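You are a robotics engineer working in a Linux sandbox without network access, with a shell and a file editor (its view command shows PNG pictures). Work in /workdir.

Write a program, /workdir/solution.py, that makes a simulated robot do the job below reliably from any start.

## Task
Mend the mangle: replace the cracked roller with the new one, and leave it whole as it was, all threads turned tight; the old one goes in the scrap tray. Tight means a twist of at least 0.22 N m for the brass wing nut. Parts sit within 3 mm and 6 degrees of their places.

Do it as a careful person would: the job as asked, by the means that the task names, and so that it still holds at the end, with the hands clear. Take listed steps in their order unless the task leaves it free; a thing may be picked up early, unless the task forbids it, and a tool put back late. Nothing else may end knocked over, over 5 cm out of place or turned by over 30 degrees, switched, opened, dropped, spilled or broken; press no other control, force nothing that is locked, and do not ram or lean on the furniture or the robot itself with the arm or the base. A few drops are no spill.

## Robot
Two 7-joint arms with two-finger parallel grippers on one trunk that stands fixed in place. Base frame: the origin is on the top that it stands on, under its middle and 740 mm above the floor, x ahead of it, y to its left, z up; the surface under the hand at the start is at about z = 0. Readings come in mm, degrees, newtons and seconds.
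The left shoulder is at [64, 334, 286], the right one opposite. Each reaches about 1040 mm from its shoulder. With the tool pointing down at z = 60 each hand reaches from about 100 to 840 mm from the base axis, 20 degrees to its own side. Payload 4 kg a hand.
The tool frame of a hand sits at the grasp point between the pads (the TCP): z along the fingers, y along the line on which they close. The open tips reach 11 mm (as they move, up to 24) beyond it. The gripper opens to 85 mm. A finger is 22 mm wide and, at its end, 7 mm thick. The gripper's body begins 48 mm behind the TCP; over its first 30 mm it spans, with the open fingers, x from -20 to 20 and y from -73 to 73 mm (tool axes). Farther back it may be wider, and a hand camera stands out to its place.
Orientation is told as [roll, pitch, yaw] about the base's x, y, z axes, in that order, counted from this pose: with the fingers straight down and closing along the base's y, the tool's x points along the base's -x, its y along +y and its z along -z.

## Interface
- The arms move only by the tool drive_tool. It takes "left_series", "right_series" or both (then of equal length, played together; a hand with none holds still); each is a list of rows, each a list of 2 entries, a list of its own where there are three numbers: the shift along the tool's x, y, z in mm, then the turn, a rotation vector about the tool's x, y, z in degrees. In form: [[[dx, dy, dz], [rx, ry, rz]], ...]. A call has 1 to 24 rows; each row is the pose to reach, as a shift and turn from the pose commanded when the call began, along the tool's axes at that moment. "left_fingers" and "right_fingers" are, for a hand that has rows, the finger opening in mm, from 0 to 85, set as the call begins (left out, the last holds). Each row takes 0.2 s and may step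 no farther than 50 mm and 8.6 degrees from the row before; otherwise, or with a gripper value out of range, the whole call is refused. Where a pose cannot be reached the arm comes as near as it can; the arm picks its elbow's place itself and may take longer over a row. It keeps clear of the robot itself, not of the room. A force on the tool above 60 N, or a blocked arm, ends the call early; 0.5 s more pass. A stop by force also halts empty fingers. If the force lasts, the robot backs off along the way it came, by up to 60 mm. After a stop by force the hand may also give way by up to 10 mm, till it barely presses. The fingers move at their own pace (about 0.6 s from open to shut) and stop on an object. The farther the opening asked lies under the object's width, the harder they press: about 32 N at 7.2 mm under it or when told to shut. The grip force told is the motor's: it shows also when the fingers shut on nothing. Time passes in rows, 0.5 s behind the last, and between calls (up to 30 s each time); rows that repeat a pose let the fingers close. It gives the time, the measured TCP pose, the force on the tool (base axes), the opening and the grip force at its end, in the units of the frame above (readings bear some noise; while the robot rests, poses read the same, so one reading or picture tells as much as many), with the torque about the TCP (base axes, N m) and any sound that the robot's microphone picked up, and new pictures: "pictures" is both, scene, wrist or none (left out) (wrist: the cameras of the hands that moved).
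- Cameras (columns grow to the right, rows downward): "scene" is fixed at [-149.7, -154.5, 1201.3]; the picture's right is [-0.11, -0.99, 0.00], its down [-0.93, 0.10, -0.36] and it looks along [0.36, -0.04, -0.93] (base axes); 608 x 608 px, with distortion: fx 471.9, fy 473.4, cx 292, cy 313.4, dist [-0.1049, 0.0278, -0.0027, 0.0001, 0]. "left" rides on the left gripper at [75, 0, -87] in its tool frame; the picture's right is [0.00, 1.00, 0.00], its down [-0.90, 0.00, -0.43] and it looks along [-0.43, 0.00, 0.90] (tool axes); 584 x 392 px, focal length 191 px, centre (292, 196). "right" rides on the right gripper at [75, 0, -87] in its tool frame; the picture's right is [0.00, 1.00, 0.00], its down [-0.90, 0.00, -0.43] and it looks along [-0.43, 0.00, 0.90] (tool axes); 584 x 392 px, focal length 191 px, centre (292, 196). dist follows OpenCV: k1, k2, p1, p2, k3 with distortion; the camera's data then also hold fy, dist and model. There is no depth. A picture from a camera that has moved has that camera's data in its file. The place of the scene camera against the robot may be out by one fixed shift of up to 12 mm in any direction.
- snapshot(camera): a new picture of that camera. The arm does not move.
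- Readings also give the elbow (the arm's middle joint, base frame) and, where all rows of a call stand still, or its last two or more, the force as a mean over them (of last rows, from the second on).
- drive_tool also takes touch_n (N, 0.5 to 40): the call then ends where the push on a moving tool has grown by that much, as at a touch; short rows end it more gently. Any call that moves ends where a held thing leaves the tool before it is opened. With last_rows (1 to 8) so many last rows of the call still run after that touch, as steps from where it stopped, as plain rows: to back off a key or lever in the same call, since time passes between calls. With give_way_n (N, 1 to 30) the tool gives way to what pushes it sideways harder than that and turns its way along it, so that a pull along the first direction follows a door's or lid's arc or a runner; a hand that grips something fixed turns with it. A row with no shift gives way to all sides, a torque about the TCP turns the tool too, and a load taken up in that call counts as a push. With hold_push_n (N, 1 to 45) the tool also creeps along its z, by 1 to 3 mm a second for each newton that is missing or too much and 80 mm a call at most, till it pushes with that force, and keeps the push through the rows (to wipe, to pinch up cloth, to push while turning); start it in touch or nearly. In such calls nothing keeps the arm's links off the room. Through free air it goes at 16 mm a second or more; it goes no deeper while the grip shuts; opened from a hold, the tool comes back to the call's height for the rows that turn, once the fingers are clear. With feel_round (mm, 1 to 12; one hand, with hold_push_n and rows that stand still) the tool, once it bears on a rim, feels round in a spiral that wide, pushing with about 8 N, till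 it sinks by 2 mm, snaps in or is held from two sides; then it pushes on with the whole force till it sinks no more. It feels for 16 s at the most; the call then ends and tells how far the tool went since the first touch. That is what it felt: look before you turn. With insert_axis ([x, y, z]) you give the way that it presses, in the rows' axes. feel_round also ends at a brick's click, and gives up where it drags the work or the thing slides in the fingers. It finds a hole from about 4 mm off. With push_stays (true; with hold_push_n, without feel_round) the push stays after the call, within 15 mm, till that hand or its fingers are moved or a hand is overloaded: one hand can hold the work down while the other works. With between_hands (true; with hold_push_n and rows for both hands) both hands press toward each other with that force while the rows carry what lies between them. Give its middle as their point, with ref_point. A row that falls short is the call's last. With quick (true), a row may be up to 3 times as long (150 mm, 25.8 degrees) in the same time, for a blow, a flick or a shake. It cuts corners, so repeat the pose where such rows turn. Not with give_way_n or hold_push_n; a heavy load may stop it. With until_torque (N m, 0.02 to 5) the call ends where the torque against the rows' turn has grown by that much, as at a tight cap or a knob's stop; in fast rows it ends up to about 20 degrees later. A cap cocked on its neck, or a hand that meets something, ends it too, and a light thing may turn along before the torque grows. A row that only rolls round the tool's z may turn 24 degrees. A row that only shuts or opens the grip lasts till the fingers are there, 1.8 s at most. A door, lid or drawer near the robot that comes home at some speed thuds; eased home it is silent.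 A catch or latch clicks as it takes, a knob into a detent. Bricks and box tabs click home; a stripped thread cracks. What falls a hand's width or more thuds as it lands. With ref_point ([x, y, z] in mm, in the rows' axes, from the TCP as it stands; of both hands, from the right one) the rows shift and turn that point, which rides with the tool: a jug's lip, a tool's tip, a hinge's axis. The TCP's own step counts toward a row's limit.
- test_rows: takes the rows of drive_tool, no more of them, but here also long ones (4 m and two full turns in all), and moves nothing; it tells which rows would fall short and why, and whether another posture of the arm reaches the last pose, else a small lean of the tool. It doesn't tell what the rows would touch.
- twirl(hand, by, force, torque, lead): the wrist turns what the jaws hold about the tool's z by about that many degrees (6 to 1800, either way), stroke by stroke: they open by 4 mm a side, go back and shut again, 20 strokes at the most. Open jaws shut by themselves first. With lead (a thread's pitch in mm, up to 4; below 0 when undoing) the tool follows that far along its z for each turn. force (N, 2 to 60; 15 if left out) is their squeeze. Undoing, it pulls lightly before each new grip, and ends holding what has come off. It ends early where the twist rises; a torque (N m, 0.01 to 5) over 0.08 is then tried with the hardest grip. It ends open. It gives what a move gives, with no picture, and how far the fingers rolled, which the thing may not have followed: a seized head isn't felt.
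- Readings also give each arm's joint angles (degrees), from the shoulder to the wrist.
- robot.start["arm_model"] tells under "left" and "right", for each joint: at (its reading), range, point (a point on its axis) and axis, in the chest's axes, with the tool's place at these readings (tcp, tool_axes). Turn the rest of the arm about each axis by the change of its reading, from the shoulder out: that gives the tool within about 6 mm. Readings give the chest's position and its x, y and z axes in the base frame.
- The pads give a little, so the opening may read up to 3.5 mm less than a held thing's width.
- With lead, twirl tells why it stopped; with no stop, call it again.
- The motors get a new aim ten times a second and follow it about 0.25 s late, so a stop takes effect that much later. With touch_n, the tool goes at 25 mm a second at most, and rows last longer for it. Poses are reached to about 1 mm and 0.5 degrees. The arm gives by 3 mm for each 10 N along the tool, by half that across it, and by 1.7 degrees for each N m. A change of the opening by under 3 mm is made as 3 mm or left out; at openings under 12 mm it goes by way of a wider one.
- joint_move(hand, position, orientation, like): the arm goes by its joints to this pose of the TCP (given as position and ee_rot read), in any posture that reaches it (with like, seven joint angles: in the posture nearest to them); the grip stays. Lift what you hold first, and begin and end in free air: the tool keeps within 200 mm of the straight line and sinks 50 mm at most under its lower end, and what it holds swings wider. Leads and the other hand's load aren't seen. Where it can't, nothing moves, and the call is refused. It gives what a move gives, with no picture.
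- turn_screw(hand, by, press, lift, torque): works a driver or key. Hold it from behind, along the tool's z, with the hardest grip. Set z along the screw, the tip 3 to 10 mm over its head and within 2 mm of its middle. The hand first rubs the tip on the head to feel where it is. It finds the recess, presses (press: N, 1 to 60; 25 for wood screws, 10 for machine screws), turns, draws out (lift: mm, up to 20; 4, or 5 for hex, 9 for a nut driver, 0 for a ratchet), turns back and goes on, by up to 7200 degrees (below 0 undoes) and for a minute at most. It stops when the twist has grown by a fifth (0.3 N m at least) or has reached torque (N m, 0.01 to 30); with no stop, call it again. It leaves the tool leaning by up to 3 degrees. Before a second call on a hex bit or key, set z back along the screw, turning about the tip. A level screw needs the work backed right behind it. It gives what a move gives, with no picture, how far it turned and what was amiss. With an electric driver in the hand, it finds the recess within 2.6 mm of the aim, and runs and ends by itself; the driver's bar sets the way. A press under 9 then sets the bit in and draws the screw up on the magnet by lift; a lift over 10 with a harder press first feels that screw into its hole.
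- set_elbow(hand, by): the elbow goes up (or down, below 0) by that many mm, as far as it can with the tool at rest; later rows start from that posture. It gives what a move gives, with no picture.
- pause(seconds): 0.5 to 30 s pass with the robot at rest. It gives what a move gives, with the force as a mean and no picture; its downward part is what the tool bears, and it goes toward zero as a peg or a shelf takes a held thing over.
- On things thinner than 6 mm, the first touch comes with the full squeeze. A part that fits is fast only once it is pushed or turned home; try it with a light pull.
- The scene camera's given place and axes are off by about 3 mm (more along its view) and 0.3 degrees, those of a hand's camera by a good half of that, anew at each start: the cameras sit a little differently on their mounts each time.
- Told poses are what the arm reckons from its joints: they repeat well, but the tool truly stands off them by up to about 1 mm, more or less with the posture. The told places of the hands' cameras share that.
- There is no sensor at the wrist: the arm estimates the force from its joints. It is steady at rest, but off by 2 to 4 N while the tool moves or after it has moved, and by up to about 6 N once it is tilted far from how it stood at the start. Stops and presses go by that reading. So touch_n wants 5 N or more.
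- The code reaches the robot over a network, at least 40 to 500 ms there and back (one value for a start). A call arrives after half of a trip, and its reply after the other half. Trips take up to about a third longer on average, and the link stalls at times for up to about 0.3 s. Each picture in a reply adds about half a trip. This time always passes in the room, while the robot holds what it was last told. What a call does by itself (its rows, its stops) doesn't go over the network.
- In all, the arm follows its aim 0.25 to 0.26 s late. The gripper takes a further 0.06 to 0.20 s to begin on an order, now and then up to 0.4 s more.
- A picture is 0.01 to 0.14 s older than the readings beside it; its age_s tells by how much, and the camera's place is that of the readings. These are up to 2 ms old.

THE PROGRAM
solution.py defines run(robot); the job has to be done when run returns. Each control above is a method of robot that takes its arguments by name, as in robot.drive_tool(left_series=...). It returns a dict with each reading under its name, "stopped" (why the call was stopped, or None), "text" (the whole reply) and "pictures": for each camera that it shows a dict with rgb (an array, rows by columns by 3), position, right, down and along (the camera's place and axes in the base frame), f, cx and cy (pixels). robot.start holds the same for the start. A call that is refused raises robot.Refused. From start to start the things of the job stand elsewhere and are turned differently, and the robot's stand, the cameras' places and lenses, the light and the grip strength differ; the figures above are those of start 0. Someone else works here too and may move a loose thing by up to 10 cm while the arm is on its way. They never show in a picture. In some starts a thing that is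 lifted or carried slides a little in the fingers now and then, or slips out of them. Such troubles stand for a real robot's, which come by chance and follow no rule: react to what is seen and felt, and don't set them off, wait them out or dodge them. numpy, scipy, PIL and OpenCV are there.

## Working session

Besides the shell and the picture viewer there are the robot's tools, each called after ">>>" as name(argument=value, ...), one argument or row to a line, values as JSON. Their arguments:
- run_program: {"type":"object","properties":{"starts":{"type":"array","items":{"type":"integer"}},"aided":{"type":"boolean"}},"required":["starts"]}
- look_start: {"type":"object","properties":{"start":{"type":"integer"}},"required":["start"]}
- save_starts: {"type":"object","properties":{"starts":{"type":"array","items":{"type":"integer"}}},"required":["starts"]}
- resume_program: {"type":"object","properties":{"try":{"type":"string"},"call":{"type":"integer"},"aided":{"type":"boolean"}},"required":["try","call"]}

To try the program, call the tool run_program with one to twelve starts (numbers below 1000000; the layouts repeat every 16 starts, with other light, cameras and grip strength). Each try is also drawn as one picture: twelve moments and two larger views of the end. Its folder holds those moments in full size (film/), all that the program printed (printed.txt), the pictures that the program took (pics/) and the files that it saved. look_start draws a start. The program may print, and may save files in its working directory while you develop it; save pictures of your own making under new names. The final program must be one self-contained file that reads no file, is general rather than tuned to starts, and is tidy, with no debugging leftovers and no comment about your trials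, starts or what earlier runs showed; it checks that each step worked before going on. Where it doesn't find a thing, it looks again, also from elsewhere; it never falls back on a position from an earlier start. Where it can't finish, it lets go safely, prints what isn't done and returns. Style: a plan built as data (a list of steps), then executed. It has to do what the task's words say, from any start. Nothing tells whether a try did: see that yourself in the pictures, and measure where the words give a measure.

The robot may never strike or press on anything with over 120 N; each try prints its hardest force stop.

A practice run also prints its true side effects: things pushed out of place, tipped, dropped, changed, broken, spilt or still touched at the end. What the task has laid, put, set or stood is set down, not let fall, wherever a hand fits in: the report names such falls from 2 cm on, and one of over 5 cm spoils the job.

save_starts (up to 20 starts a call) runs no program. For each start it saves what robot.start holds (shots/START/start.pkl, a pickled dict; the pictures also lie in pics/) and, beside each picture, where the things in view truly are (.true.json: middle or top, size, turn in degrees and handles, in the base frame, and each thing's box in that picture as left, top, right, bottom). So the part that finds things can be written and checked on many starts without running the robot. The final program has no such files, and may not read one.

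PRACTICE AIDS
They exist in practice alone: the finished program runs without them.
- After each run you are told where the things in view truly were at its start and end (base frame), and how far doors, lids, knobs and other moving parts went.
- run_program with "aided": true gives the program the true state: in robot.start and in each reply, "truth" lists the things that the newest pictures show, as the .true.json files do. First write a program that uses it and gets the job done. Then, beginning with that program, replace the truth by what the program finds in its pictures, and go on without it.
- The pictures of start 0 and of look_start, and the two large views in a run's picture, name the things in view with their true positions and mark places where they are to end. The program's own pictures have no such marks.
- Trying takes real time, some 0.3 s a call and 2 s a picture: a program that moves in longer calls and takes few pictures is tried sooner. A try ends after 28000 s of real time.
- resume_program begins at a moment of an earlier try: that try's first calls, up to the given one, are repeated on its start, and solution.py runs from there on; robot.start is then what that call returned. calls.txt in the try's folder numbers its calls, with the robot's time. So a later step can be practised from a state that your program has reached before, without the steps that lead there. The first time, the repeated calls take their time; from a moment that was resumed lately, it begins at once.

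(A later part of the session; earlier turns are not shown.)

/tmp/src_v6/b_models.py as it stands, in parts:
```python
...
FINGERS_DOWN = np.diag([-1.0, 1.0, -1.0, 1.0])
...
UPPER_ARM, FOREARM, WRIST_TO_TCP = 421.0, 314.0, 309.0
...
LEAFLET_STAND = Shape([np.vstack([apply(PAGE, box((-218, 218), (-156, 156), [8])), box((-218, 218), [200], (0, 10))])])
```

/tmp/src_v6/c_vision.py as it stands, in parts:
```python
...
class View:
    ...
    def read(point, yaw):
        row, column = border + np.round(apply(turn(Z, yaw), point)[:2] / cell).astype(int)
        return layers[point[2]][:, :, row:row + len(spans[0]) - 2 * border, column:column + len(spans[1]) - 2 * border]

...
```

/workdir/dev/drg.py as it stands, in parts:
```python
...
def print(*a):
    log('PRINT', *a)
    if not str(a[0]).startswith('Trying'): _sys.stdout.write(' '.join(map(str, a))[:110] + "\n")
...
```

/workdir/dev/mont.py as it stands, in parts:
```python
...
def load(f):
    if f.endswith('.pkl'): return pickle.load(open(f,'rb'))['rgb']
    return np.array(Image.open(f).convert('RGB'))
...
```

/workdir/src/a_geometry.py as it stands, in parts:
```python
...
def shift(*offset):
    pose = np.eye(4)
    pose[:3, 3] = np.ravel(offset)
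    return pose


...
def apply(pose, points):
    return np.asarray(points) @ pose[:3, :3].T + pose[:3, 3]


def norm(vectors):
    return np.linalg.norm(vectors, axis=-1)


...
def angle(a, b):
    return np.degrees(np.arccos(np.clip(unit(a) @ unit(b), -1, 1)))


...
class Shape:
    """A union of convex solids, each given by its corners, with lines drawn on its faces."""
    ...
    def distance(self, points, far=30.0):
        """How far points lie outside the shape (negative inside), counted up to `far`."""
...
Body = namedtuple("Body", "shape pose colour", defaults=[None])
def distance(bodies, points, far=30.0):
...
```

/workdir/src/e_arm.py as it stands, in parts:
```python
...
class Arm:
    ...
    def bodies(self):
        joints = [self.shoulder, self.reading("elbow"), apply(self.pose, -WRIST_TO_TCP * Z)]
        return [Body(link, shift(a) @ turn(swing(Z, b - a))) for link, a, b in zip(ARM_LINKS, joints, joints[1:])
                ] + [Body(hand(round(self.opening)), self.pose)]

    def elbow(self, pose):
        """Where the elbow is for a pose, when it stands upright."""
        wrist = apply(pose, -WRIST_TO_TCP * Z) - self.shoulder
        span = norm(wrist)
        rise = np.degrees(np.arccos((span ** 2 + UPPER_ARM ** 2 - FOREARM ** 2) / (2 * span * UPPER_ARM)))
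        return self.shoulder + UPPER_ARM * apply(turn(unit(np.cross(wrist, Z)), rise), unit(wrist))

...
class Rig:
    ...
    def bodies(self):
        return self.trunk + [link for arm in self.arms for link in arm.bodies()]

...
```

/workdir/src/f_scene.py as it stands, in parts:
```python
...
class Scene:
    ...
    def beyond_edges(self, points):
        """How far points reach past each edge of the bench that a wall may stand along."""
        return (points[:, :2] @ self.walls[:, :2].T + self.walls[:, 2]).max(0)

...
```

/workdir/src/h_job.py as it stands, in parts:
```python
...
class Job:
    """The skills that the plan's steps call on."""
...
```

>>> run_program(
  starts=[52,53,54,55,56,57,58,59,60,61,62,63],
)

```text
start 52: the program ran to its end; ended at 1455 s after 819 calls; force stops 0; side effects: none; picture: runs/035_start52/film.png
truly, at the start (base frame, mm): new roller middle [227.0, 64.0, 28.0], turned 19.0 degrees; pressure bar middle [245.0, -250.0, 186.0], turned -90.0 degrees; bearing block middle [245.0, -119.0, 137.0], turned 90.0 degrees; bearing block middle [245.0, -380.0, 137.0], turned -90.0 degrees; brass wing nut middle [245.0, -109.0, 204.0], turned -90.0 degrees; brass wing nut middle [245.0, -391.0, 204.0], turned -90.0 degrees; cracked roller middle [245.0, -250.0, 126.0], turned -90.0 degrees; mangle scrap top [170.0, -610.0, 4.0], turned -90.0 degrees; mangle leaflet middle [474.0, 50.0, 133.0], turned -93.0 degrees; table mangle crank middle [245.0, -282.0, 74.0], turned to 0.0 degrees (shut 0.0, open 360.0); scrubbing brush middle [540.0, -670.0, 21.0], turned -75.0 degrees
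truly, at the end (base frame, mm): new roller middle [244.0, -250.0, 126.0], turned 90.0 degrees; pressure bar middle [245.0, -249.0, 186.0], turned -90.0 degrees; bearing block middle [245.0, -119.0, 137.0], turned 90.0 degrees; coil spring middle [245.0, -108.0, 163.0], turned -89.0 degrees; bearing block middle [245.0, -381.0, 137.0], turned -90.0 degrees; brass wing nut middle [245.0, -109.0, 204.0], turned -21.0 degrees; brass wing nut middle [245.0, -391.0, 204.0], turned -103.0 degrees; cracked roller middle [184.0, -611.0, 26.0], turned 180.0 degrees; mangle scrap top [170.0, -610.0, 4.0], turned -90.0 degrees
truly, parts that move: table mangle crank turns from 0 (shut) to 360 (open) degrees: 0 at the start, 0 to 0 on the way, 0 at the end
The mangle is mended.

start 53: the program ran to its end; ended at 1411 s after 857 calls; force stops 0; side effects: none; picture: runs/035_start53/film.png
truly, at the start (base frame, mm): new roller middle [206.0, -15.0, 28.0], turned -30.0 degrees; pressure bar middle [195.0, -300.0, 186.0], turned -90.0 degrees; bearing block middle [195.0, -169.0, 137.0], turned 90.0 degrees; coil spring middle [195.0, -159.0, 163.0], turned -90.0 degrees; bearing block middle [195.0, -430.0, 137.0], turned -90.0 degrees; brass wing nut middle [195.0, -159.0, 204.0], turned -90.0 degrees; brass wing nut middle [195.0, -441.0, 204.0], turned -90.0 degrees; cracked roller middle [195.0, -300.0, 126.0], turned -90.0 degrees; mangle scrap top [120.0, -660.0, 4.0], turned -90.0 degrees; mangle leaflet middle [439.0, 70.0, 133.0], turned -89.0 degrees; table mangle crank middle [195.0, -332.0, 74.0], turned to 0.0 degrees (shut 0.0, open 360.0); roller rest middle [226.0, 19.0, 6.0], turned -120.0 degrees
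truly, at the end (base frame, mm): new roller middle [195.0, -302.0, 126.0], turned -90.0 degrees; pressure bar middle [195.0, -300.0, 186.0], turned -90.0 degrees; bearing block middle [195.0, -170.0, 137.0], turned 90.0 degrees; coil spring middle [195.0, -159.0, 163.0], turned -30.0 degrees; bearing block middle [195.0, -431.0, 137.0], turned -90.0 degrees; coil spring middle [195.0, -442.0, 163.0], turned 23.0 degrees; brass wing nut middle [195.0, -159.0, 204.0], turned -32.0 degrees; brass wing nut middle [195.0, -441.0, 204.0], turned -6.0 degrees; cracked roller middle [121.0, -658.0, 26.0], turned 180.0 degrees; mangle scrap top [121.0, -660.0, 4.0], turned -90.0 degrees; table mangle crank middle [195.0, -332.0, 74.0], turned to 0.0 degrees (shut 0.0, open 360.0)
truly, parts that move: table mangle crank turns from 0 (shut) to 360 (open) degrees: 0 at the start, 0 to 0 on the way, 0 at the end
The mangle is mended.

start 54: the program ran to its end; ended at 1894 s after 965 calls; force stops 0; side effects: none; picture: runs/035_start54/film.png
truly, at the start (base frame, mm): new roller middle [226.0, -55.0, 23.0], turned 178.0 degrees; pressure bar middle [245.0, -250.0, 186.0], turned -90.0 degrees; bearing block middle [245.0, -119.0, 137.0], turned 90.0 degrees; coil spring middle [245.0, -109.0, 163.0], turned -90.0 degrees; bearing block middle [245.0, -380.0, 137.0], turned -90.0 degrees; coil spring middle [245.0, -391.0, 163.0], turned -90.0 degrees; brass wing nut middle [245.0, -109.0, 204.0], turned -90.0 degrees; brass wing nut middle [245.0, -391.0, 204.0], turned -90.0 degrees; cracked roller middle [245.0, -250.0, 126.0], turned -90.0 degrees; mangle leaflet middle [438.0, 221.0, 133.0], turned -90.0 degrees; table mangle crank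 middle [245.0, -282.0, 74.0], turned to 0.0 degrees (shut 0.0, open 360.0); scrubbing brush middle [540.0, -670.0, 21.0], turned -75.0 degrees
truly, at the end (base frame, mm): new roller middle [244.0, -250.0, 126.0], turned 90.0 degrees; pressure bar middle [246.0, -249.0, 186.0], turned -90.0 degrees; bearing block middle [246.0, -120.0, 137.0], turned 90.0 degrees; coil spring middle [244.0, -108.0, 163.0], turned 8.0 degrees; bearing block middle [245.0, -380.0, 137.0], turned -90.0 degrees; coil spring middle [245.0, -390.0, 163.0], turned -157.0 degrees; brass wing nut middle [245.0, -109.0, 204.0], turned -73.0 degrees; brass wing nut middle [245.0, -391.0, 204.0], turned -103.0 degrees; cracked roller middle [170.0, -610.0, 26.0], turned -180.0 degrees; mangle scrap top [170.0, -610.0, 4.0], turned -90.0 degrees; mangle leaflet middle [438.0, 221.0, 133.0], turned -90.0 degrees
truly, parts that move: table mangle crank turns from 0 (shut) to 360 (open) degrees: 0 at the start, 0 to 0 on the way, 0 at the end
Trying again with the spring, plain end: stopped in row 14 (right hand): the held thing left the tool; the commanded pose is now the measured one
Trying again with the block, crank end: stopped in row 15 (right hand): the held thing left the tool; the commanded pose is now the measured one
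Trying again with the block, plain end: stopped in row 9 (left hand): the held thing left the tool; the commanded pose is now the measured one
The mangle is mended.

start 55: the program ran to its end; ended at 1526 s after 821 calls; force stops 0; side effects: none; picture: runs/035_start55/film.png
truly, at the start (base frame, mm): new roller middle [93.0, 110.0, 28.0], turned 4.0 degrees; pressure bar middle [195.0, -200.0, 186.0], turned -90.0 degrees; bearing block middle [195.0, -69.0, 137.0], turned 90.0 degrees; bearing block middle [195.0, -331.0, 137.0], turned -90.0 degrees; brass wing nut middle [195.0, -59.0, 204.0], turned -90.0 degrees; brass wing nut middle [195.0, -341.0, 204.0], turned -90.0 degrees; cracked roller middle [195.0, -200.0, 126.0], turned -90.0 degrees; mangle scrap top [120.0, -560.0, 4.0], turned -90.0 degrees; table mangle crank middle [195.0, -233.0, 74.0], turned to 0.0 degrees (shut 0.0, open 360.0); mangle leaflet middle [361.0, 242.0, 133.0], turned -87.0 degrees
truly, at the end (base frame, mm): new roller middle [195.0, -200.0, 126.0], turned 90.0 degrees; pressure bar middle [195.0, -200.0, 186.0], turned -90.0 degrees; bearing block middle [195.0, -70.0, 137.0], turned 90.0 degrees; bearing block middle [195.0, -330.0, 137.0], turned -90.0 degrees; coil spring middle [196.0, -341.0, 163.0], turned -156.0 degrees; brass wing nut middle [195.0, -59.0, 204.0], turned 143.0 degrees; brass wing nut middle [195.0, -341.0, 204.0], turned -91.0 degrees; cracked roller middle [120.0, -557.0, 26.0], turned -180.0 degrees; mangle scrap top [120.0, -560.0, 4.0], turned -90.0 degrees; mangle leaflet middle [361.0, 242.0, 133.0], turned -87.0 degrees; scrap tray middle [120.0, -560.0, 14.0], turned -90.0 degrees
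truly, parts that move: table mangle crank turns from 0 (shut) to 360 (open) degrees: 0 at the start, 0 to 0 on the way, 0 at the end
The mangle is mended.

start 56: the program ran to its end; ended at 1645 s after 914 calls; force stops 0; side effects: none; picture: runs/035_start56/film.png
truly, at the start (base frame, mm): new roller middle [209.0, -36.0, 23.0], turned -173.0 degrees; pressure bar middle [195.0, -250.0, 186.0], turned -90.0 degrees; bearing block middle [195.0, -119.0, 137.0], turned 90.0 degrees; coil spring middle [195.0, -109.0, 163.0], turned -90.0 degrees; bearing block middle [195.0, -380.0, 137.0], turned -90.0 degrees; coil spring middle [195.0, -391.0, 163.0], turned -90.0 degrees; brass wing nut middle [195.0, -109.0, 204.0], turned -90.0 degrees; brass wing nut middle [195.0, -391.0, 204.0], turned -90.0 degrees; cracked roller middle [195.0, -250.0, 126.0], turned -90.0 degrees; mangle scrap top [120.0, -610.0, 4.0], turned -90.0 degrees; mangle leaflet middle [415.0, 220.0, 133.0], turned -89.0 degrees; table mangle crank middle [195.0, -282.0, 74.0], turned to 0.0 degrees (shut 0.0, open 360.0); scrubbing brush middle [490.0, -670.0, 21.0], turned -75.0 degrees
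truly, at the end (base frame, mm): new roller middle [196.0, -251.0, 126.0], turned 90.0 degrees; pressure bar middle [196.0, -249.0, 186.0], turned -90.0 degrees; bearing block middle [195.0, -120.0, 137.0], turned 89.0 degrees; bearing block middle [195.0, -381.0, 137.0], turned -90.0 degrees; coil spring middle [196.0, -391.0, 163.0], turned 170.0 degrees; brass wing nut middle [195.0, -109.0, 204.0], turned -26.0 degrees; brass wing nut middle [195.0, -391.0, 204.0], turned 68.0 degrees; cracked roller middle [121.0, -608.0, 26.0], turned 180.0 degrees; mangle scrap top [120.0, -610.0, 4.0], turned -90.0 degrees; mangle leaflet middle [415.0, 220.0, 133.0], turned -89.0 degrees; table mangle crank middle [195.0, -282.0, 74.0], turned to 0.0 degrees (shut 0.0, open 360.0)
truly, parts that move: table mangle crank turns from 0 (shut) to 360 (open) degrees: 0 at the start, 0 to 0 on the way, 0 at the end
Trying again with the wing nut, crank end: stopped in row 5 (right hand): the held thing left the tool; the commanded pose is now the measured one
Trying again with the block, plain end: stopped in row 9 (left hand): the held thing left the tool; the commanded pose is now the measured one
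The mangle is mended.

start 57: the program ran to its end; ended at 1418 s after 825 calls; force stops 0; side effects: none; picture: runs/035_start57/film.png
truly, at the start (base frame, mm): new roller middle [203.0, -2.0, 23.0], turned 180.0 degrees; pressure bar middle [195.0, -200.0, 186.0], turned -90.0 degrees; bearing block middle [195.0, -69.0, 137.0], turned 90.0 degrees; coil spring middle [195.0, -59.0, 163.0], turned -90.0 degrees; bearing block middle [195.0, -331.0, 137.0], turned -90.0 degrees; coil spring middle [195.0, -341.0, 163.0], turned -90.0 degrees; brass wing nut middle [195.0, -59.0, 204.0], turned -90.0 degrees; brass wing nut middle [195.0, -341.0, 204.0], turned -90.0 degrees; cracked roller middle [195.0, -200.0, 126.0], turned -90.0 degrees; mangle scrap top [120.0, -560.0, 4.0], turned -90.0 degrees; mangle leaflet middle [449.0, 200.0, 133.0], turned -90.0 degrees; table mangle crank middle [195.0, -233.0, 74.0], turned to 0.0 degrees (shut 0.0, open 360.0)
truly, at the end (base frame, mm): new roller middle [195.0, -200.0, 126.0], turned -90.0 degrees; pressure bar middle [195.0, -200.0, 186.0], turned -90.0 degrees; bearing block middle [195.0, -69.0, 137.0], turned 90.0 degrees; coil spring middle [195.0, -58.0, 163.0], turned -79.0 degrees; bearing block middle [195.0, -331.0, 137.0], turned -90.0 degrees; coil spring middle [196.0, -341.0, 163.0], turned 173.0 degrees; brass wing nut middle [195.0, -59.0, 204.0], turned -68.0 degrees; brass wing nut middle [195.0, -341.0, 204.0], turned -94.0 degrees; cracked roller middle [119.0, -562.0, 26.0], turned 180.0 degrees; mangle scrap top [120.0, -560.0, 4.0], turned -90.0 degrees; scrap tray middle [120.0, -560.0, 14.0], turned -90.0 degrees
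truly, parts that move: table mangle crank turns from 0 (shut) to 360 (open) degrees: 0 at the start, 0 to 0 on the way, 0 at the end
The mangle is mended.

start 58: the program ran to its end; ended at 1456 s after 812 calls; force stops 0; side effects: none; picture: runs/035_start58/film.png
truly, at the start (base frame, mm): new roller middle [220.0, 73.0, 28.0], turned -28.0 degrees; pressure bar middle [245.0, -250.0, 186.0], turned -90.0 degrees; bearing block middle [245.0, -119.0, 137.0], turned 90.0 degrees; bearing block middle [245.0, -381.0, 137.0], turned -90.0 degrees; brass wing nut middle [245.0, -109.0, 204.0], turned -90.0 degrees; brass wing nut middle [245.0, -391.0, 204.0], turned -90.0 degrees; cracked roller middle [245.0, -250.0, 126.0], turned -90.0 degrees; mangle scrap top [170.0, -610.0, 4.0], turned -90.0 degrees; table mangle crank middle [245.0, -283.0, 74.0], turned to 0.0 degrees (shut 0.0, open 360.0); mangle leaflet middle [495.0, 186.0, 133.0], turned -91.0 degrees
truly, at the end (base frame, mm): new roller middle [246.0, -251.0, 126.0], turned -90.0 degrees; pressure bar middle [245.0, -250.0, 186.0], turned -90.0 degrees; bearing block middle [245.0, -120.0, 137.0], turned 90.0 degrees; coil spring middle [245.0, -109.0, 163.0], turned -94.0 degrees; bearing block middle [245.0, -381.0, 137.0], turned -90.0 degrees; brass wing nut middle [245.0, -109.0, 204.0], turned -73.0 degrees; brass wing nut middle [245.0, -391.0, 204.0], turned 30.0 degrees; cracked roller middle [171.0, -611.0, 26.0], turned 180.0 degrees; mangle scrap top [170.0, -610.0, 4.0], turned -90.0 degrees
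truly, parts that move: table mangle crank turns from 0 (shut) to 360 (open) degrees: 0 at the start, 0 to 0 on the way, 0 at the end
The mangle is mended.

start 59: the program ran to its end; ended at 2484 s after 1142 calls; force stops 0; side effects: none; picture: runs/035_start59/film.png
truly, at the start (base frame, mm): new roller middle [333.0, 287.0, 23.0], turned -93.0 degrees; pressure bar middle [245.0, 150.0, 186.0], turned -90.0 degrees; bearing block middle [245.0, 281.0, 137.0], turned 90.0 degrees; coil spring middle [245.0, 291.0, 163.0], turned -90.0 degrees; bearing block middle [245.0, 19.0, 137.0], turned -90.0 degrees; coil spring middle [245.0, 9.0, 163.0], turned -90.0 degrees; brass wing nut middle [245.0, 291.0, 204.0], turned -90.0 degrees; brass wing nut middle [245.0, 9.0, 204.0], turned -90.0 degrees; cracked roller middle [245.0, 150.0, 126.0], turned -90.0 degrees; table mangle crank middle [245.0, 117.0, 74.0], turned to 0.0 degrees (shut 0.0, open 360.0); mangle leaflet middle [480.0, 493.0, 133.0], turned -92.0 degrees
truly, at the end (base frame, mm): new roller middle [244.0, 150.0, 126.0], turned -90.0 degrees; pressure bar middle [244.0, 150.0, 186.0], turned -90.0 degrees; bearing block middle [244.0, 280.0, 137.0], turned 90.0 degrees; coil spring middle [245.0, 292.0, 163.0], turned -156.0 degrees; bearing block middle [245.0, 19.0, 137.0], turned -91.0 degrees; coil spring middle [244.0, 8.0, 163.0], turned 53.0 degrees; brass wing nut middle [245.0, 291.0, 204.0], turned 83.0 degrees; brass wing nut middle [245.0, 9.0, 204.0], turned -23.0 degrees; cracked roller middle [170.0, -209.0, 26.0], turned 0.0 degrees; mangle scrap top [170.0, -210.0, 4.0], turned -90.0 degrees
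truly, parts that move: table mangle crank turns from 0 (shut) to 360 (open) degrees: 0 at the start, 0 to 0 on the way, 0 at the end
Trying again with the wing nut, plain end: stopped in row 24 (left hand): the held thing left the tool; the commanded pose is now the measured one
Trying again with the spring, crank end: stopped in row 10 (right hand): the held thing left the tool; the commanded pose is now the measured one
Trying again with the spring, crank end: stopped in row 20 (right hand): the held thing left the tool; the commanded pose is now the measured one
Trying again with the wing nut, crank end: stopped in row 9 (right hand): the held thing left the tool; the commanded pose is now the measured one
Trying again with the wing nut, crank end: stopped in row 4 (right hand): the arm was blocked (upper arm on something outside); the commanded pose is now the measured one
Trying again with the wing nut, crank end: stopped in row 24 (right hand): the held thing left the tool; the commanded pose is now the measured one
Trying again with the wing nut, plain end: stopped in row 23 (left hand): the held thing left the tool; the commanded pose is now the measured one
The mangle is mended.

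start 60: the program ran to its end; ended at 1572 s after 868 calls; force stops 0; side effects: none; picture: runs/035_start60/film.png
truly, at the start (base frame, mm): new roller middle [196.0, -19.0, 28.0], turned -33.0 degrees; pressure bar middle [245.0, -300.0, 186.0], turned -90.0 degrees; bearing block middle [245.0, -169.0, 137.0], turned 90.0 degrees; bearing block middle [245.0, -430.0, 137.0], turned -90.0 degrees; brass wing nut middle [245.0, -159.0, 204.0], turned -90.0 degrees; brass wing nut middle [245.0, -441.0, 204.0], turned -90.0 degrees; cracked roller middle [245.0, -300.0, 126.0], turned -90.0 degrees; mangle scrap top [170.0, -660.0, 4.0], turned -90.0 degrees; mangle leaflet middle [481.0, 17.0, 133.0], turned -86.0 degrees; table mangle crank middle [245.0, -332.0, 74.0], turned to 0.0 degrees (shut 0.0, open 360.0)
truly, at the end (base frame, mm): new roller middle [244.0, -299.0, 126.0], turned 90.0 degrees; pressure bar middle [246.0, -300.0, 186.0], turned -90.0 degrees; bearing block middle [245.0, -170.0, 137.0], turned 90.0 degrees; bearing block middle [246.0, -431.0, 137.0], turned -90.0 degrees; brass wing nut middle [245.0, -159.0, 204.0], turned -11.0 degrees; brass wing nut middle [245.0, -441.0, 204.0], turned 18.0 degrees; cracked roller middle [169.0, -658.0, 26.0], turned -180.0 degrees; mangle scrap top [170.0, -660.0, 4.0], turned -90.0 degrees; table mangle crank middle [245.0, -332.0, 74.0], turned to 0.0 degrees (shut 0.0, open 360.0)
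truly, parts that move: table mangle crank turns from 0 (shut) to 360 (open) degrees: 0 at the start, 0 to 0 on the way, 0 at the end
Trying again with the new roller: it cannot be set down from this grip
The mangle is mended.

start 61: the program ran to its end; ended at 1616 s after 830 calls; force stops 0; side effects: none; picture: runs/035_start61/film.png
truly, at the start (base frame, mm): new roller middle [183.0, 66.0, 28.0], turned 31.0 degrees; pressure bar middle [245.0, -250.0, 186.0], turned -90.0 degrees; bearing block middle [245.0, -119.0, 137.0], turned 90.0 degrees; bearing block middle [245.0, -381.0, 137.0], turned -90.0 degrees; brass wing nut middle [245.0, -109.0, 204.0], turned -90.0 degrees; brass wing nut middle [245.0, -391.0, 204.0], turned -90.0 degrees; cracked roller middle [245.0, -250.0, 126.0], turned -90.0 degrees; mangle scrap top [170.0, -610.0, 4.0], turned -90.0 degrees; mangle leaflet middle [453.0, 147.0, 133.0], turned -88.0 degrees; table mangle crank middle [245.0, -283.0, 74.0], turned to 0.0 degrees (shut 0.0, open 360.0); scrubbing brush middle [540.0, -670.0, 21.0], turned -75.0 degrees
truly, at the end (base frame, mm): new roller middle [245.0, -250.0, 126.0], turned 90.0 degrees; pressure bar middle [246.0, -249.0, 186.0], turned -90.0 degrees; bearing block middle [245.0, -120.0, 137.0], turned 89.0 degrees; bearing block middle [245.0, -381.0, 137.0], turned -90.0 degrees; brass wing nut middle [245.0, -109.0, 204.0], turned -26.0 degrees; brass wing nut middle [245.0, -391.0, 204.0], turned 31.0 degrees; cracked roller middle [170.0, -612.0, 26.0], turned 180.0 degrees; mangle scrap top [170.0, -610.0, 4.0], turned -90.0 degrees
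truly, parts that move: table mangle crank turns from 0 (shut) to 360 (open) degrees: 0 at the start, 0 to 0 on the way, 0 at the end
The mangle is mended.

start 62: the program ran to its end; ended at 1461 s after 854 calls; force stops 0; side effects: none; picture: runs/035_start62/film.png
truly, at the start (base frame, mm): new roller middle [113.0, -147.0, 23.0], turned 87.0 degrees; pressure bar middle [245.0, -250.0, 186.0], turned -90.0 degrees; bearing block middle [245.0, -119.0, 137.0], turned 90.0 degrees; coil spring middle [245.0, -109.0, 163.0], turned -90.0 degrees; bearing block middle [245.0, -381.0, 137.0], turned -90.0 degrees; coil spring middle [245.0, -391.0, 163.0], turned -90.0 degrees; brass wing nut middle [245.0, -109.0, 204.0], turned -90.0 degrees; brass wing nut middle [245.0, -391.0, 204.0], turned -90.0 degrees; cracked roller middle [245.0, -250.0, 126.0], turned -90.0 degrees; mangle scrap top [170.0, -610.0, 4.0], turned -90.0 degrees; mangle leaflet middle [458.0, 113.0, 133.0], turned -95.0 degrees; table mangle crank middle [245.0, -283.0, 74.0], turned to 0.0 degrees (shut 0.0, open 360.0)
truly, at the end (base frame, mm): new roller middle [245.0, -250.0, 126.0], turned 90.0 degrees; pressure bar middle [245.0, -250.0, 186.0], turned -90.0 degrees; bearing block middle [245.0, -120.0, 137.0], turned 90.0 degrees; coil spring middle [245.0, -108.0, 163.0], turned -96.0 degrees; bearing block middle [246.0, -380.0, 137.0], turned -90.0 degrees; coil spring middle [245.0, -392.0, 163.0], turned -160.0 degrees; brass wing nut middle [245.0, -109.0, 204.0], turned 105.0 degrees; brass wing nut middle [245.0, -391.0, 204.0], turned 33.0 degrees; cracked roller middle [171.0, -608.0, 26.0], turned -180.0 degrees; mangle scrap top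 [170.0, -610.0, 4.0], turned -90.0 degrees
truly, parts that move: table mangle crank turns from 0 (shut) to 360 (open) degrees: 0 at the start, 0 to 0 on the way, 0 at the end
Trying again with the wing nut, crank end: stopped in row 5 (right hand): the held thing left the tool; the commanded pose is now the measured one
The mangle is mended.

start 63: the program ran to its end; ended at 1496 s after 814 calls; force stops 0; side effects: none; picture: runs/035_start63/film.png
truly, at the start (base frame, mm): new roller middle [255.0, 97.0, 28.0], turned -23.0 degrees; pressure bar middle [245.0, -200.0, 186.0], turned -90.0 degrees; bearing block middle [245.0, -69.0, 137.0], turned 90.0 degrees; bearing block middle [245.0, -331.0, 137.0], turned -90.0 degrees; brass wing nut middle [245.0, -59.0, 204.0], turned -90.0 degrees; brass wing nut middle [245.0, -341.0, 204.0], turned -90.0 degrees; cracked roller middle [245.0, -200.0, 126.0], turned -90.0 degrees; mangle scrap top [170.0, -560.0, 4.0], turned -90.0 degrees; mangle leaflet middle [499.0, 200.0, 133.0], turned -90.0 degrees; table mangle crank middle [245.0, -233.0, 74.0], turned to 0.0 degrees (shut 0.0, open 360.0); roller rest middle [270.0, 134.0, 6.0], turned -113.0 degrees
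truly, at the end (base frame, mm): new roller middle [244.0, -201.0, 126.0], turned 90.0 degrees; pressure bar middle [245.0, -200.0, 186.0], turned -90.0 degrees; bearing block middle [245.0, -70.0, 137.0], turned 90.0 degrees; bearing block middle [245.0, -330.0, 137.0], turned -91.0 degrees; brass wing nut middle [245.0, -59.0, 204.0], turned -27.0 degrees; brass wing nut middle [245.0, -341.0, 204.0], turned -90.0 degrees; cracked roller middle [171.0, -557.0, 26.0], turned -180.0 degrees; mangle scrap top [170.0, -560.0, 4.0], turned -90.0 degrees; scrap tray middle [170.0, -560.0, 14.0], turned -90.0 degrees
truly, parts that move: table mangle crank turns from 0 (shut) to 360 (open) degrees: 0 at the start, 0 to 0 on the way, 0 at the end
The mangle is mended.
```

```bash
cd /workdir; ls runs/035_start59 runs/035_start59/film; ls runs/035_start59/pics | wc -l; ls runs/035_start59/pics | tail -3; grep -n -i "block" runs/035_start59/calls.txt | cut -c1-250; sed -n 1,4p runs/035_start59/calls.txt | cut -c1-250
```

```text
runs/035_start59:
calls.txt
film
film.png
pics
printed.txt
solution.py

runs/035_start59/film:
00_0s.png
01_46s.png
02_137s.png
03_225s.png
04_361s.png
05_565s.png
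06_865s.png
07_1066s.png
08_1318s.png
09_1634s.png
10_2232s.png
11_2484s.png
292
990_left.png
993_left.json
993_left.png
1 0.9 s drive_tool
2 1.4 s snapshot
3 2.8 s drive_tool
4 3.2 s snapshot
```

View /workdir/runs/035_start59/film.png

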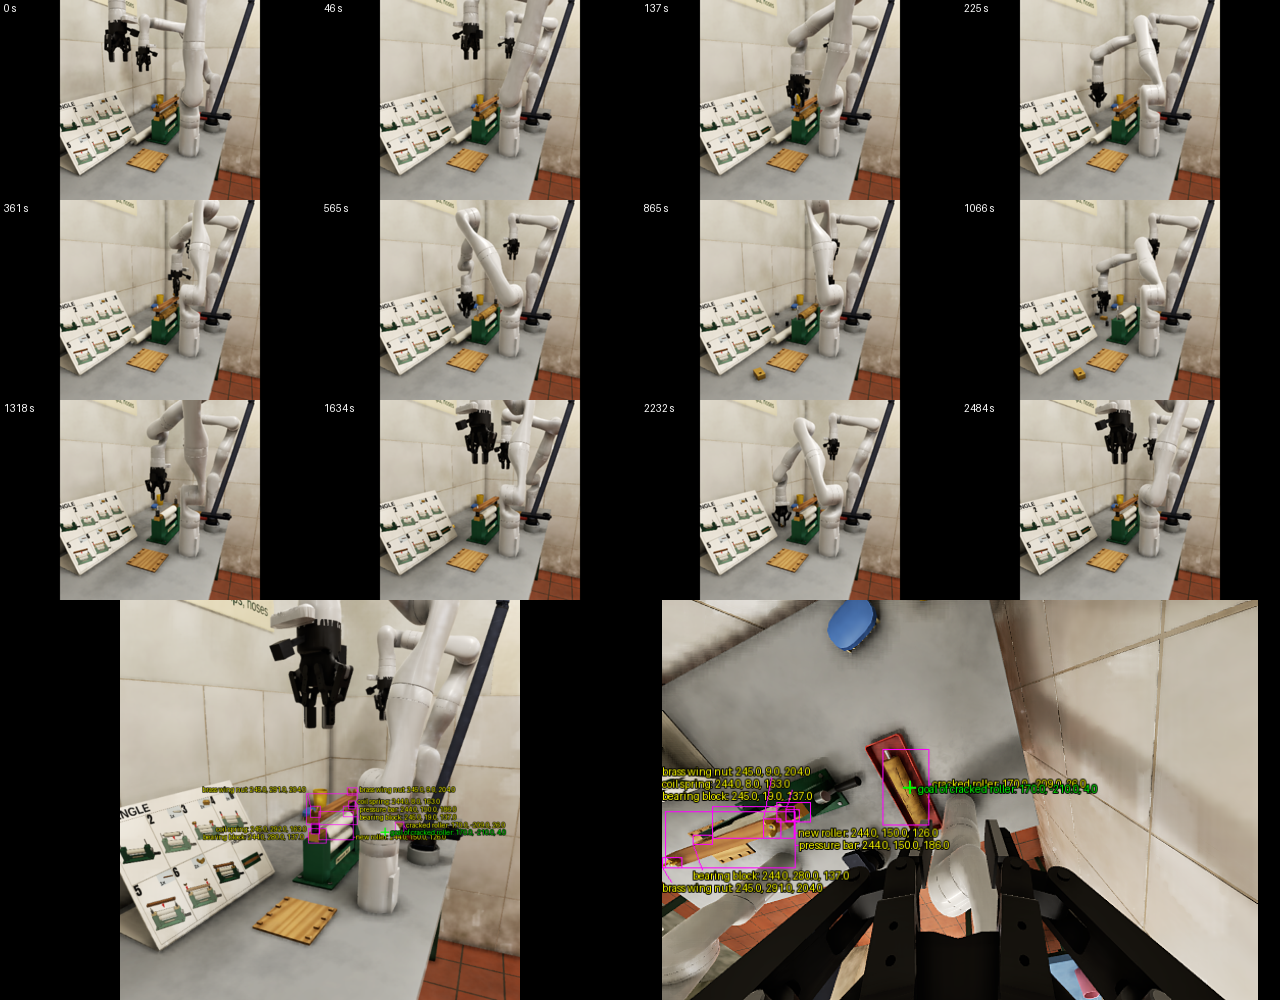

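```bash
cd /workdir; cp solution.py /tmp/sol_final_035.py; cp -r src /tmp/src_v7; awk '{$1="";$2="";print}' runs/035_start59/calls.txt | sort | uniq -c; awk '$2>1500 && $2<2000 {printf "%s:%s:%s ", $1,int($2),substr($4,1,2)}' runs/035_start59/calls.txt | sed 's/:dr//g'; echo; grep -h -i "blocked" runs/03[24]_*/log.txt | wc -l
```

```text
    732   s drive_tool
      4   s joint_move
     20   s set_elbow
    143   s snapshot
    243   s test_rows
720:1504:se 721:1506 722:1510:se 723:1510:te 724:1512 725:1513:sn 726:1515 727:1521 728:1522 729:1524 730:1527 731:1529 732:1531 733:1531:te 734:1534 735:1535:te 736:1537 737:1537:sn 738:1538:te 739:1539 740:1540:sn 741:1543:te 742:1545 743:1549 744:1550 745:1554 746:1556 747:1556:te 748:1562 749:1563:se 750:1566 751:1567 752:1568 753:1569:te 754:1576 755:1577:sn 756:1577:te 757:1581 758:1582:sn 759:1585:te 760:1592 761:1592:sn 762:1593:te 763:1597 764:1597:sn 765:1600:te 766:1605 767:1605:sn 768:1606:te 769:1615 770:1615:sn 771:1616:te 772:1625 773:1625:te 774:1633 775:1636:se 776:1652:jo 777:1653:te 778:1660 779:1661:sn 780:1662:te 781:1671 782:1671:sn 783:1676:te 784:1690 785:1690:sn 786:1691:te 787:1695 788:1695:sn 789:1702:te 790:1707 791:1709:se 792:1711:te 793:1713 794:1713:te 795:1715 796:1716:te 797:1719 798:1719:te 799:1721 800:1723 801:1726 802:1727 803:1731 804:1736 805:1740 806:1742 807:1743 808:1744:te 809:1746 810:1747:te 811:1748 812:1748:sn 813:1749:te 814:1751 815:1751:sn 816:1755:te 817:1758 818:1758:sn 819:1759:te 820:1761 821:1761:sn 822:1787:te 823:1792 824:1793:te 825:1794 826:1796 827:1799 828:1801 829:1804 830:1806 831:1807:te 832:1811 833:1813 834:1813:sn 835:1815 836:1820 837:1822 838:1824 839:1827 840:1828 841:1831 842:1831:te 843:1834 844:1834:sn 845:1835:te 846:1837 847:1838:sn 848:1841:te 849:1844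 850:1847 851:1849 852:1852 853:1854 854:1855:te 855:1861 856:1861:te 857:1863 858:1863:sn 859:1865 860:1868 861:1872 862:1873 863:1877 864:1879 865:1882 866:1884 867:1887 868:1889 869:1893 870:1894 871:1898 872:1899 873:1903 874:1904 875:1907 876:1909 877:1912 878:1914 879:1917 880:1919 881:1922 882:1924 883:1928 884:1929 885:1932 886:1934 887:1938 888:1940 889:1943 890:1945 891:1949 892:1950 893:1953 894:1955 895:1958 896:1960 897:1963 898:1965 899:1970 900:1972 901:1975 902:1977 903:1983 904:1984 905:1988 906:1989 907:1995 908:1997 
3
```

```bash
cd /workdir; awk '$2>1380 && $2<1512 {printf "%s:%s:%s ", $1,int($2),substr($4,1,2)}' runs/035_start59/calls.txt | sed 's/:dr//g'; echo; grep -i -B3 "blocked" runs/03[24]_*/log.txt | cut -c1-260; cat > solution.py <<'EOF'
def run(robot):
    s = robot.start
    print({k: v for k, v in s.items() if k.startswith("right") or k in ("stopped", "clock")})
EOF
```

```text
667:1380 668:1381 669:1382 670:1388 671:1389 672:1391 673:1395 674:1396 675:1398 676:1398:te 677:1402 678:1402:sn 679:1403:te 680:1405 681:1405:sn 682:1406:te 683:1410 684:1410:sn 685:1411:te 686:1412 687:1413:sn 688:1415:te 689:1417 690:1421 691:1422 692:1425 693:1427 694:1428 695:1428:te 696:1432 697:1433:sn 698:1434:te 699:1437 700:1438:sn 701:1441:te 702:1442 703:1443:sn 704:1443:te 705:1445 706:1445:sn 707:1469:te 708:1473 709:1476 710:1478 711:1482 712:1483 713:1484:te 714:1486 715:1487:te 716:1489 717:1494:se 718:1494:te 719:1499 720:1504:se 721:1506 722:1510:se 723:1510:te 
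runs/032_start8/log.txt-  #550 drive r go_along<cross<_dropping n6 t1105.9 p[327.1,-578.3,96.4] r[38.5,30.9,135.6] F[0.5,0.0,-2.9] Tz-0.18 w48.9 g31.2 q[45,76,85,134,-63,32,19] ez382 
runs/032_start8/log.txt-  #551 test right go_along<cross<_dropping every row is in reach
runs/032_start8/log.txt-  #552 drive r go_along<cross<_dropping n6 t1108.0 p[369.8,-517.2,97.2] r[-0.1,59.9,90.1] F[0.0,-0.7,-4.0] Tz-0.26 w48.9 g30.6 q[64,98,92,132,-66,42,-34] ez222 
runs/032_start8/log.txt:  #553 drive r go_along<cross<_dropping n1 t1109.2 p[370.4,-517.5,78.6] r[-0.4,60.0,89.8] F[0.7,-0.1,-3.6] Tz-0.42 w48.9 g31.1 q[65,100,90,132,-68,43,-35] ez203 the right upper arm leant on something, up to 25 N | stops so far: 1 | stop
runs/032_start8/log.txt-  #554 set_e r raise_elbow<go_along<cross n0 t1112.6 p[370.4,-517.2,78.3] r[-0.1,59.9,90.2] F[0.8,-1.5,-4.3] Tz-0.28 w48.9 g30.8 q[57,74,64,132,-10,15,-94] ez397 the right upper arm leant on something, up to 5 N | stops so far: 1
runs/032_start8/log.txt-  #555 drive r rise<go_along<cross n7 t1114.7 p[370.5,-516.8,109.0] r[-0.2,59.9,90.1] F[1.2,-0.1,-5.9] Tz-0.36 w48.9 g30.9 q[58,70,68,132,-5,17,-94] ez427 stops so far: 1
runs/032_start8/log.txt:!! put: Setback stopped in row 1 (right hand): the arm was blocked (upper arm on something outside); the commanded pose is now the measured one
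runs/032_start8/log.txt:PRINT Trying again with the block, crank end: stopped in row 1 (right hand): the arm was blocked (upper arm on something outside); the commanded pose is now the measured one
```

```bash
cd /workdir; cp /tmp/sol_final_035.py solution.py; grep -l "leant" runs/0[1-3][0-9]_*/log.txt | tr '\n' ' '; echo; cat dev/lib.py | head -30; cat > /tmp/elb.py <<'EOF'
import re,glob,pickle,sys
exec(open('/workdir/solution.py').read())
np.set_printoptions(precision=0,suppress=True,linewidth=200)
rates={True:[],False:[]}; low=[]
for d in sorted(glob.glob('/workdir/runs/03[24]_*')):
    D=pickle.load(open(d+'/step3.pkl','rb')); P=pickle.load(open(d+'/v001.pkl','rb'))
    class R: start=P['readings']
    j=Job(R); S=j.scene; S.mangle,S.walls=D['mangle'],D['walls']
    for n,p in D['poses'].items(): S.things[n].pose=p
    S.clutter=[Body(LEAFLET_STAND if c is None else Shape([c]),p,col) for c,p,col in D['clutter']]
    B=S.bodies(); last={}; best={True:(999,),False:(999,)}
    for l in open(d+'/log.txt'):
        m=re.match(r'  #(\d+) (\w+) ([lr]) (\S+) n(\d+) t\S+ p(\S+) r(\S+) .* q(\[\S+\]) ez(\d+)',l)
        if not m: continue
        a=j.rig.arms[m[3]=='r']; q=np.radians(eval(m[8])); b=a.bearing_sign*q[0]
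        e=a.shoulder+421*np.array([np.sin(q[1])*np.cos(b),np.sin(q[1])*np.sin(b),np.cos(q[1])])
        T=shift(eval(m[6])); T[:3,:3]=Rotation.from_euler('xyz',eval(m[7]),degrees=True).as_matrix(); T=T@FINGERS_DOWN
        w=apply(T,-WRIST_TO_TCP*Z); lean=angle(T[:3,2],-Z)
        pts=np.vstack([np.linspace(a.shoulder,e,8)[3:],np.linspace(e,w,6)[:3]])
        room=(-S.beyond_edges(pts).max(),distance(B,pts,400.).min())
        L=max(lean,last.get(m[3],(0,0))[1])>30
        if m[3] in last and m[2]=='drive': rates[L].append((norm(e-last[m[3]][0])/int(m[5]),d[-8:],m[1],m[5]))
        last[m[3]]=(e,lean)
        best[L]=min(best[L],(round(min(room)),int(np.argmin(room)),m[1],m[4][:12],round(norm(e-a.elbow(T)))))
    print(d[-11:],best[False],best[True])
for L in rates:
    r=sorted(rates[L]); print(L,len(r),np.percentile([x[0] for x in r],[50,90,99,100]),[(round(x[0]),)+x[1:] for x in r[-4:]])
EOF
python /tmp/elb.py
```

```text
runs/025_start2/log.txt runs/029_start34/log.txt runs/032_start8/log.txt 
import glob,pickle,sys,os,time
os.environ['OMP_NUM_THREADS']='1'; os.environ['OPENBLAS_NUM_THREADS']='1'
sys.path.insert(0,'/workdir/dev')
for _f in sorted(glob.glob('/workdir/src/*.py')): exec(compile(open(_f).read(),_f,'exec'))
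from mont import mont
np.set_printoptions(precision=2,suppress=True,linewidth=200)
def lv(f,err=None):
    p=pickle.load(open(f if f.startswith('/') else '/workdir/runs/'+f+'.pkl','rb'))
    rb=[];T=None
    if 'tcp' in p:
        T=shift(p['tcp']); T[:3,:3]=p['R']; rb=[Body(hand(round(p['w'])),T)]
    v=View(p,rb,p['position']); v.eye=v.eye+(0.0 if err is None else T[:3,:3]@err); v.tool=T; v.w=p.get('w'); v.truth=p.get('truth'); return v
def overlay(v,bodies,others=(),s=3,crop=None,robot=True,g=0.8):
    im=cv2.resize((255*(v.rgb/255.)**g).astype(np.uint8),None,fx=s,fy=s,interpolation=cv2.INTER_CUBIC)
    rb=v.robot_bodies
    if not robot: v.robot_bodies=[]
    _,px,_,out=visible_edges(v,list(bodies),list(others)); v.robot_bodies=rb
    for p,o in zip(px,out): cv2.circle(im,tuple(int(round(a*16)) for a in (p+0.5)*s-0.5),18,(255,0,255) if o else (0,255,255),-1,cv2.LINE_AA,4)
    if isinstance(crop,int):
        c=np.clip(np.round((px.min(0)+px.max(0))/2 if len(px) else v.middle).astype(int),crop,np.array(v.rgb.shape[1::-1])-crop); crop=(c[0]-crop,c[1]-crop,c[0]+crop,c[1]+crop)
    if crop: im=im[int(crop[1]*s):int(crop[3]*s),int(crop[0]*s):int(crop[2]*s)]
    return im
def ps(T): return f"{T[:3,3]} yaw {heading(T[:3,0]):.1f} tilt {angle(T[:3,2],Z):.1f}"
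class FakeRobot:
    def __init__(s,rd): s.start=rd
_EYES={}
def _raw(f):
    p=pickle.load(open(f if f.startswith('/') else '/workdir/runs/'+f+'.pkl','rb')); p['rgb']=cv2.imdecode(p['rgb'],1); return p
def eyes(run):
    if run not in _EYES:
/032_start0 (-50, 0, '132', 'go_along<cro', 175) (120, 1, '671', 'take<bring<s', 159)
/032_start1 (96, 0, '20', 'swing_to<loo', 26) (156, 0, '688', 'take<bring<s', 54)
032_start10 (-32, 0, '134', 'go_along<cro', 151) (999,)
032_start11 (148, 1, '866', 'take<bring<s', 135) (60, 1, '554', 'rise<lower<p', 208)
032_start13 (-86, 0, '138', 'go_along<cro', 222) (165, 1, '690', 'take<bring<s', 7)
/032_start2 (-9, 0, '887', 'go_along<cro', 269) (132, 0, '740', 'go_along<cro', 326)
/032_start3 (-120, 0, '138', 'go_along<cro', 200) (999,)
/032_start5 (-36, 0, '62', 'go_along<cro', 102) (133, 1, '715', 'take<bring<s', 137)
/032_start6 (10, 0, '135', 'go_along<cro', 118) (999,)
/032_start7 (4, 0, '138', 'go_along<cro', 209) (156, 0, '405', 'rise<lower<p', 248)
/032_start8 (29, 0, '125', 'go_along<cro', 89) (34, 1, '553', 'go_along<cro', 467)
/032_start9 (106, 0, '142', 'go_along<cro', 97) (163, 0, '480', 'take<bring<s', 84)
034_start40 (-60, 0, '132', 'go_along<cro', 184) (195, 1, '466', 'take<bring<s', 69)
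034_start41 (51, 0, '146', 'go_along<cro', 154) (225, 1, '499', 'go_along<cro', 16)
034_start42 (-35, 0, '134', 'go_along<cro', 157) (999,)
034_start43 (-5, 0, '731', 'go_along<cro', 273) (999,)
034_start44 (-114, 0, '142', 'go_along<cro', 192) (999,)
034_start45 (-80, 0, '135', 'go_along<cro', 213) (999,)
034_start46 (-29, 0, '500', 'go_along<cro', 150) (151, 1, '846', 'rise<lower<d', 159)
034_start47 (-23, 0, '138', 'go_along<cro', 229) (999,)
034_start48 (-85, 0, '141', 'go_along<cro', 232) (999,)
034_start49 (99, 0, '20', 'swing_to<loo', 20) (165, 0, '407', 'rise<lower<p', 138)
034_start50 (115, 0, '481', 'go_along<cro', 163) (999,)
034_start51 (-112, 0, '140', 'go_along<cro', 191) (999,)
True 459 [ 7. 29. 47. 82.] [(52, '2_start0', '625', '3'), (53, '2_start0', '717', '6'), (55, '2_start8', '578', '6'), (82, '2_start0', '727', '6')]
False 12860 [ 6. 31. 45. 61.] [(52, '_start46', '1077', '3'), (54, '_start13', '1055', '4'), (56, '2_start5', '738', '5'), (61, '2_start1', '778', '8')]
```

```bash
cd /workdir; sed -i 's/room=(-S.beyond_edges(pts).max(),/room=(-S.beyond_edges(pts)[S.walls[:,1]<0.7].max(),/; s#runs/03\[24\]_\*#runs/0[23][2459]_*#; s/    D=pickle.load(open(d+.\/step3.pkl/    if not glob.glob(d+"\/step3.pkl"): continue\n&/' /tmp/elb.py; python /tmp/elb.py | awk '{gsub(/[(,]/," "); if ($2<125 || $7<125) print}' | cut -c1-130
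```

```text
022_start12  79  1  '266'  'rise<lower<p'  435)  999 )
022_start31  156  1  '350'  'cross<travel'  310)  70  1  '629'  'rise<lower<p'  300)
022_start34  121  1  '568'  'take<bring<s'  228)  999 )
022_start37  79  1  '280'  'rise<lower<p'  461)  999 )
022_start38  83  1  '230'  'rise<lower<p'  399)  999 )
/025_start2  54  0  '545'  'cross<_dropp'  220)  -84  0  '563'  'cross<_dropp'  330)
/025_start3  111  1  '394'  'take<bring<s'  474)  132  1  '525'  'take<bring<s'  238)
/025_start4  111  1  '715'  'take<bring<s'  390)  186  1  '553'  'rise<lower<p'  232)
/025_start5  118  0  '455'  'take<bring<s'  289)  999 )
/025_start8  109  0  '750'  'take<bring<s'  328)  154  0  '363'  'cross<_dropp'  237)
/032_start0  154  1  '305'  'rise<lower<p'  336)  120  1  '671'  'take<bring<s'  159)
/032_start1  122  0  '587'  'take<bring<s'  283)  156  0  '688'  'take<bring<s'  54)
032_start10  107  1  '424'  'take<bring<s'  421)  999 )
032_start11  148  1  '866'  'take<bring<s'  135)  60  1  '554'  'rise<lower<p'  208)
/032_start2  -9  0  '887'  'go_along<cro'  269)  132  0  '740'  'go_along<cro'  326)
/032_start5  78  0  '512'  'fingers<shut'  310)  133  1  '715'  'take<bring<s'  137)
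/032_start6  86  1  '242'  'rise<lower<p'  393)  999 )
/032_start8  113  0  '636'  'take<bring<s'  289)  34  1  '553'  'go_along<cro'  467)
/032_start9  113  0  '733'  'take<bring<s'  333)  163  0  '480'  'take<bring<s'  84)
034_start40  92  0  '702'  'take<bring<s'  349)  195  1  '466'  'take<bring<s'  69)
034_start42  95  1  '260'  'rise<lower<p'  386)  999 )
034_start43  -5  0  '731'  'go_along<cro'  273)  999 )
034_start46  109  1  '669'  'take<bring<s'  433)  151  1  '846'  'rise<lower<d'  159)
034_start47  92  1  '730'  'take<bring<s'  384)  999 )
034_start50  115  0  '481'  'go_along<cro'  163)  999 )
```

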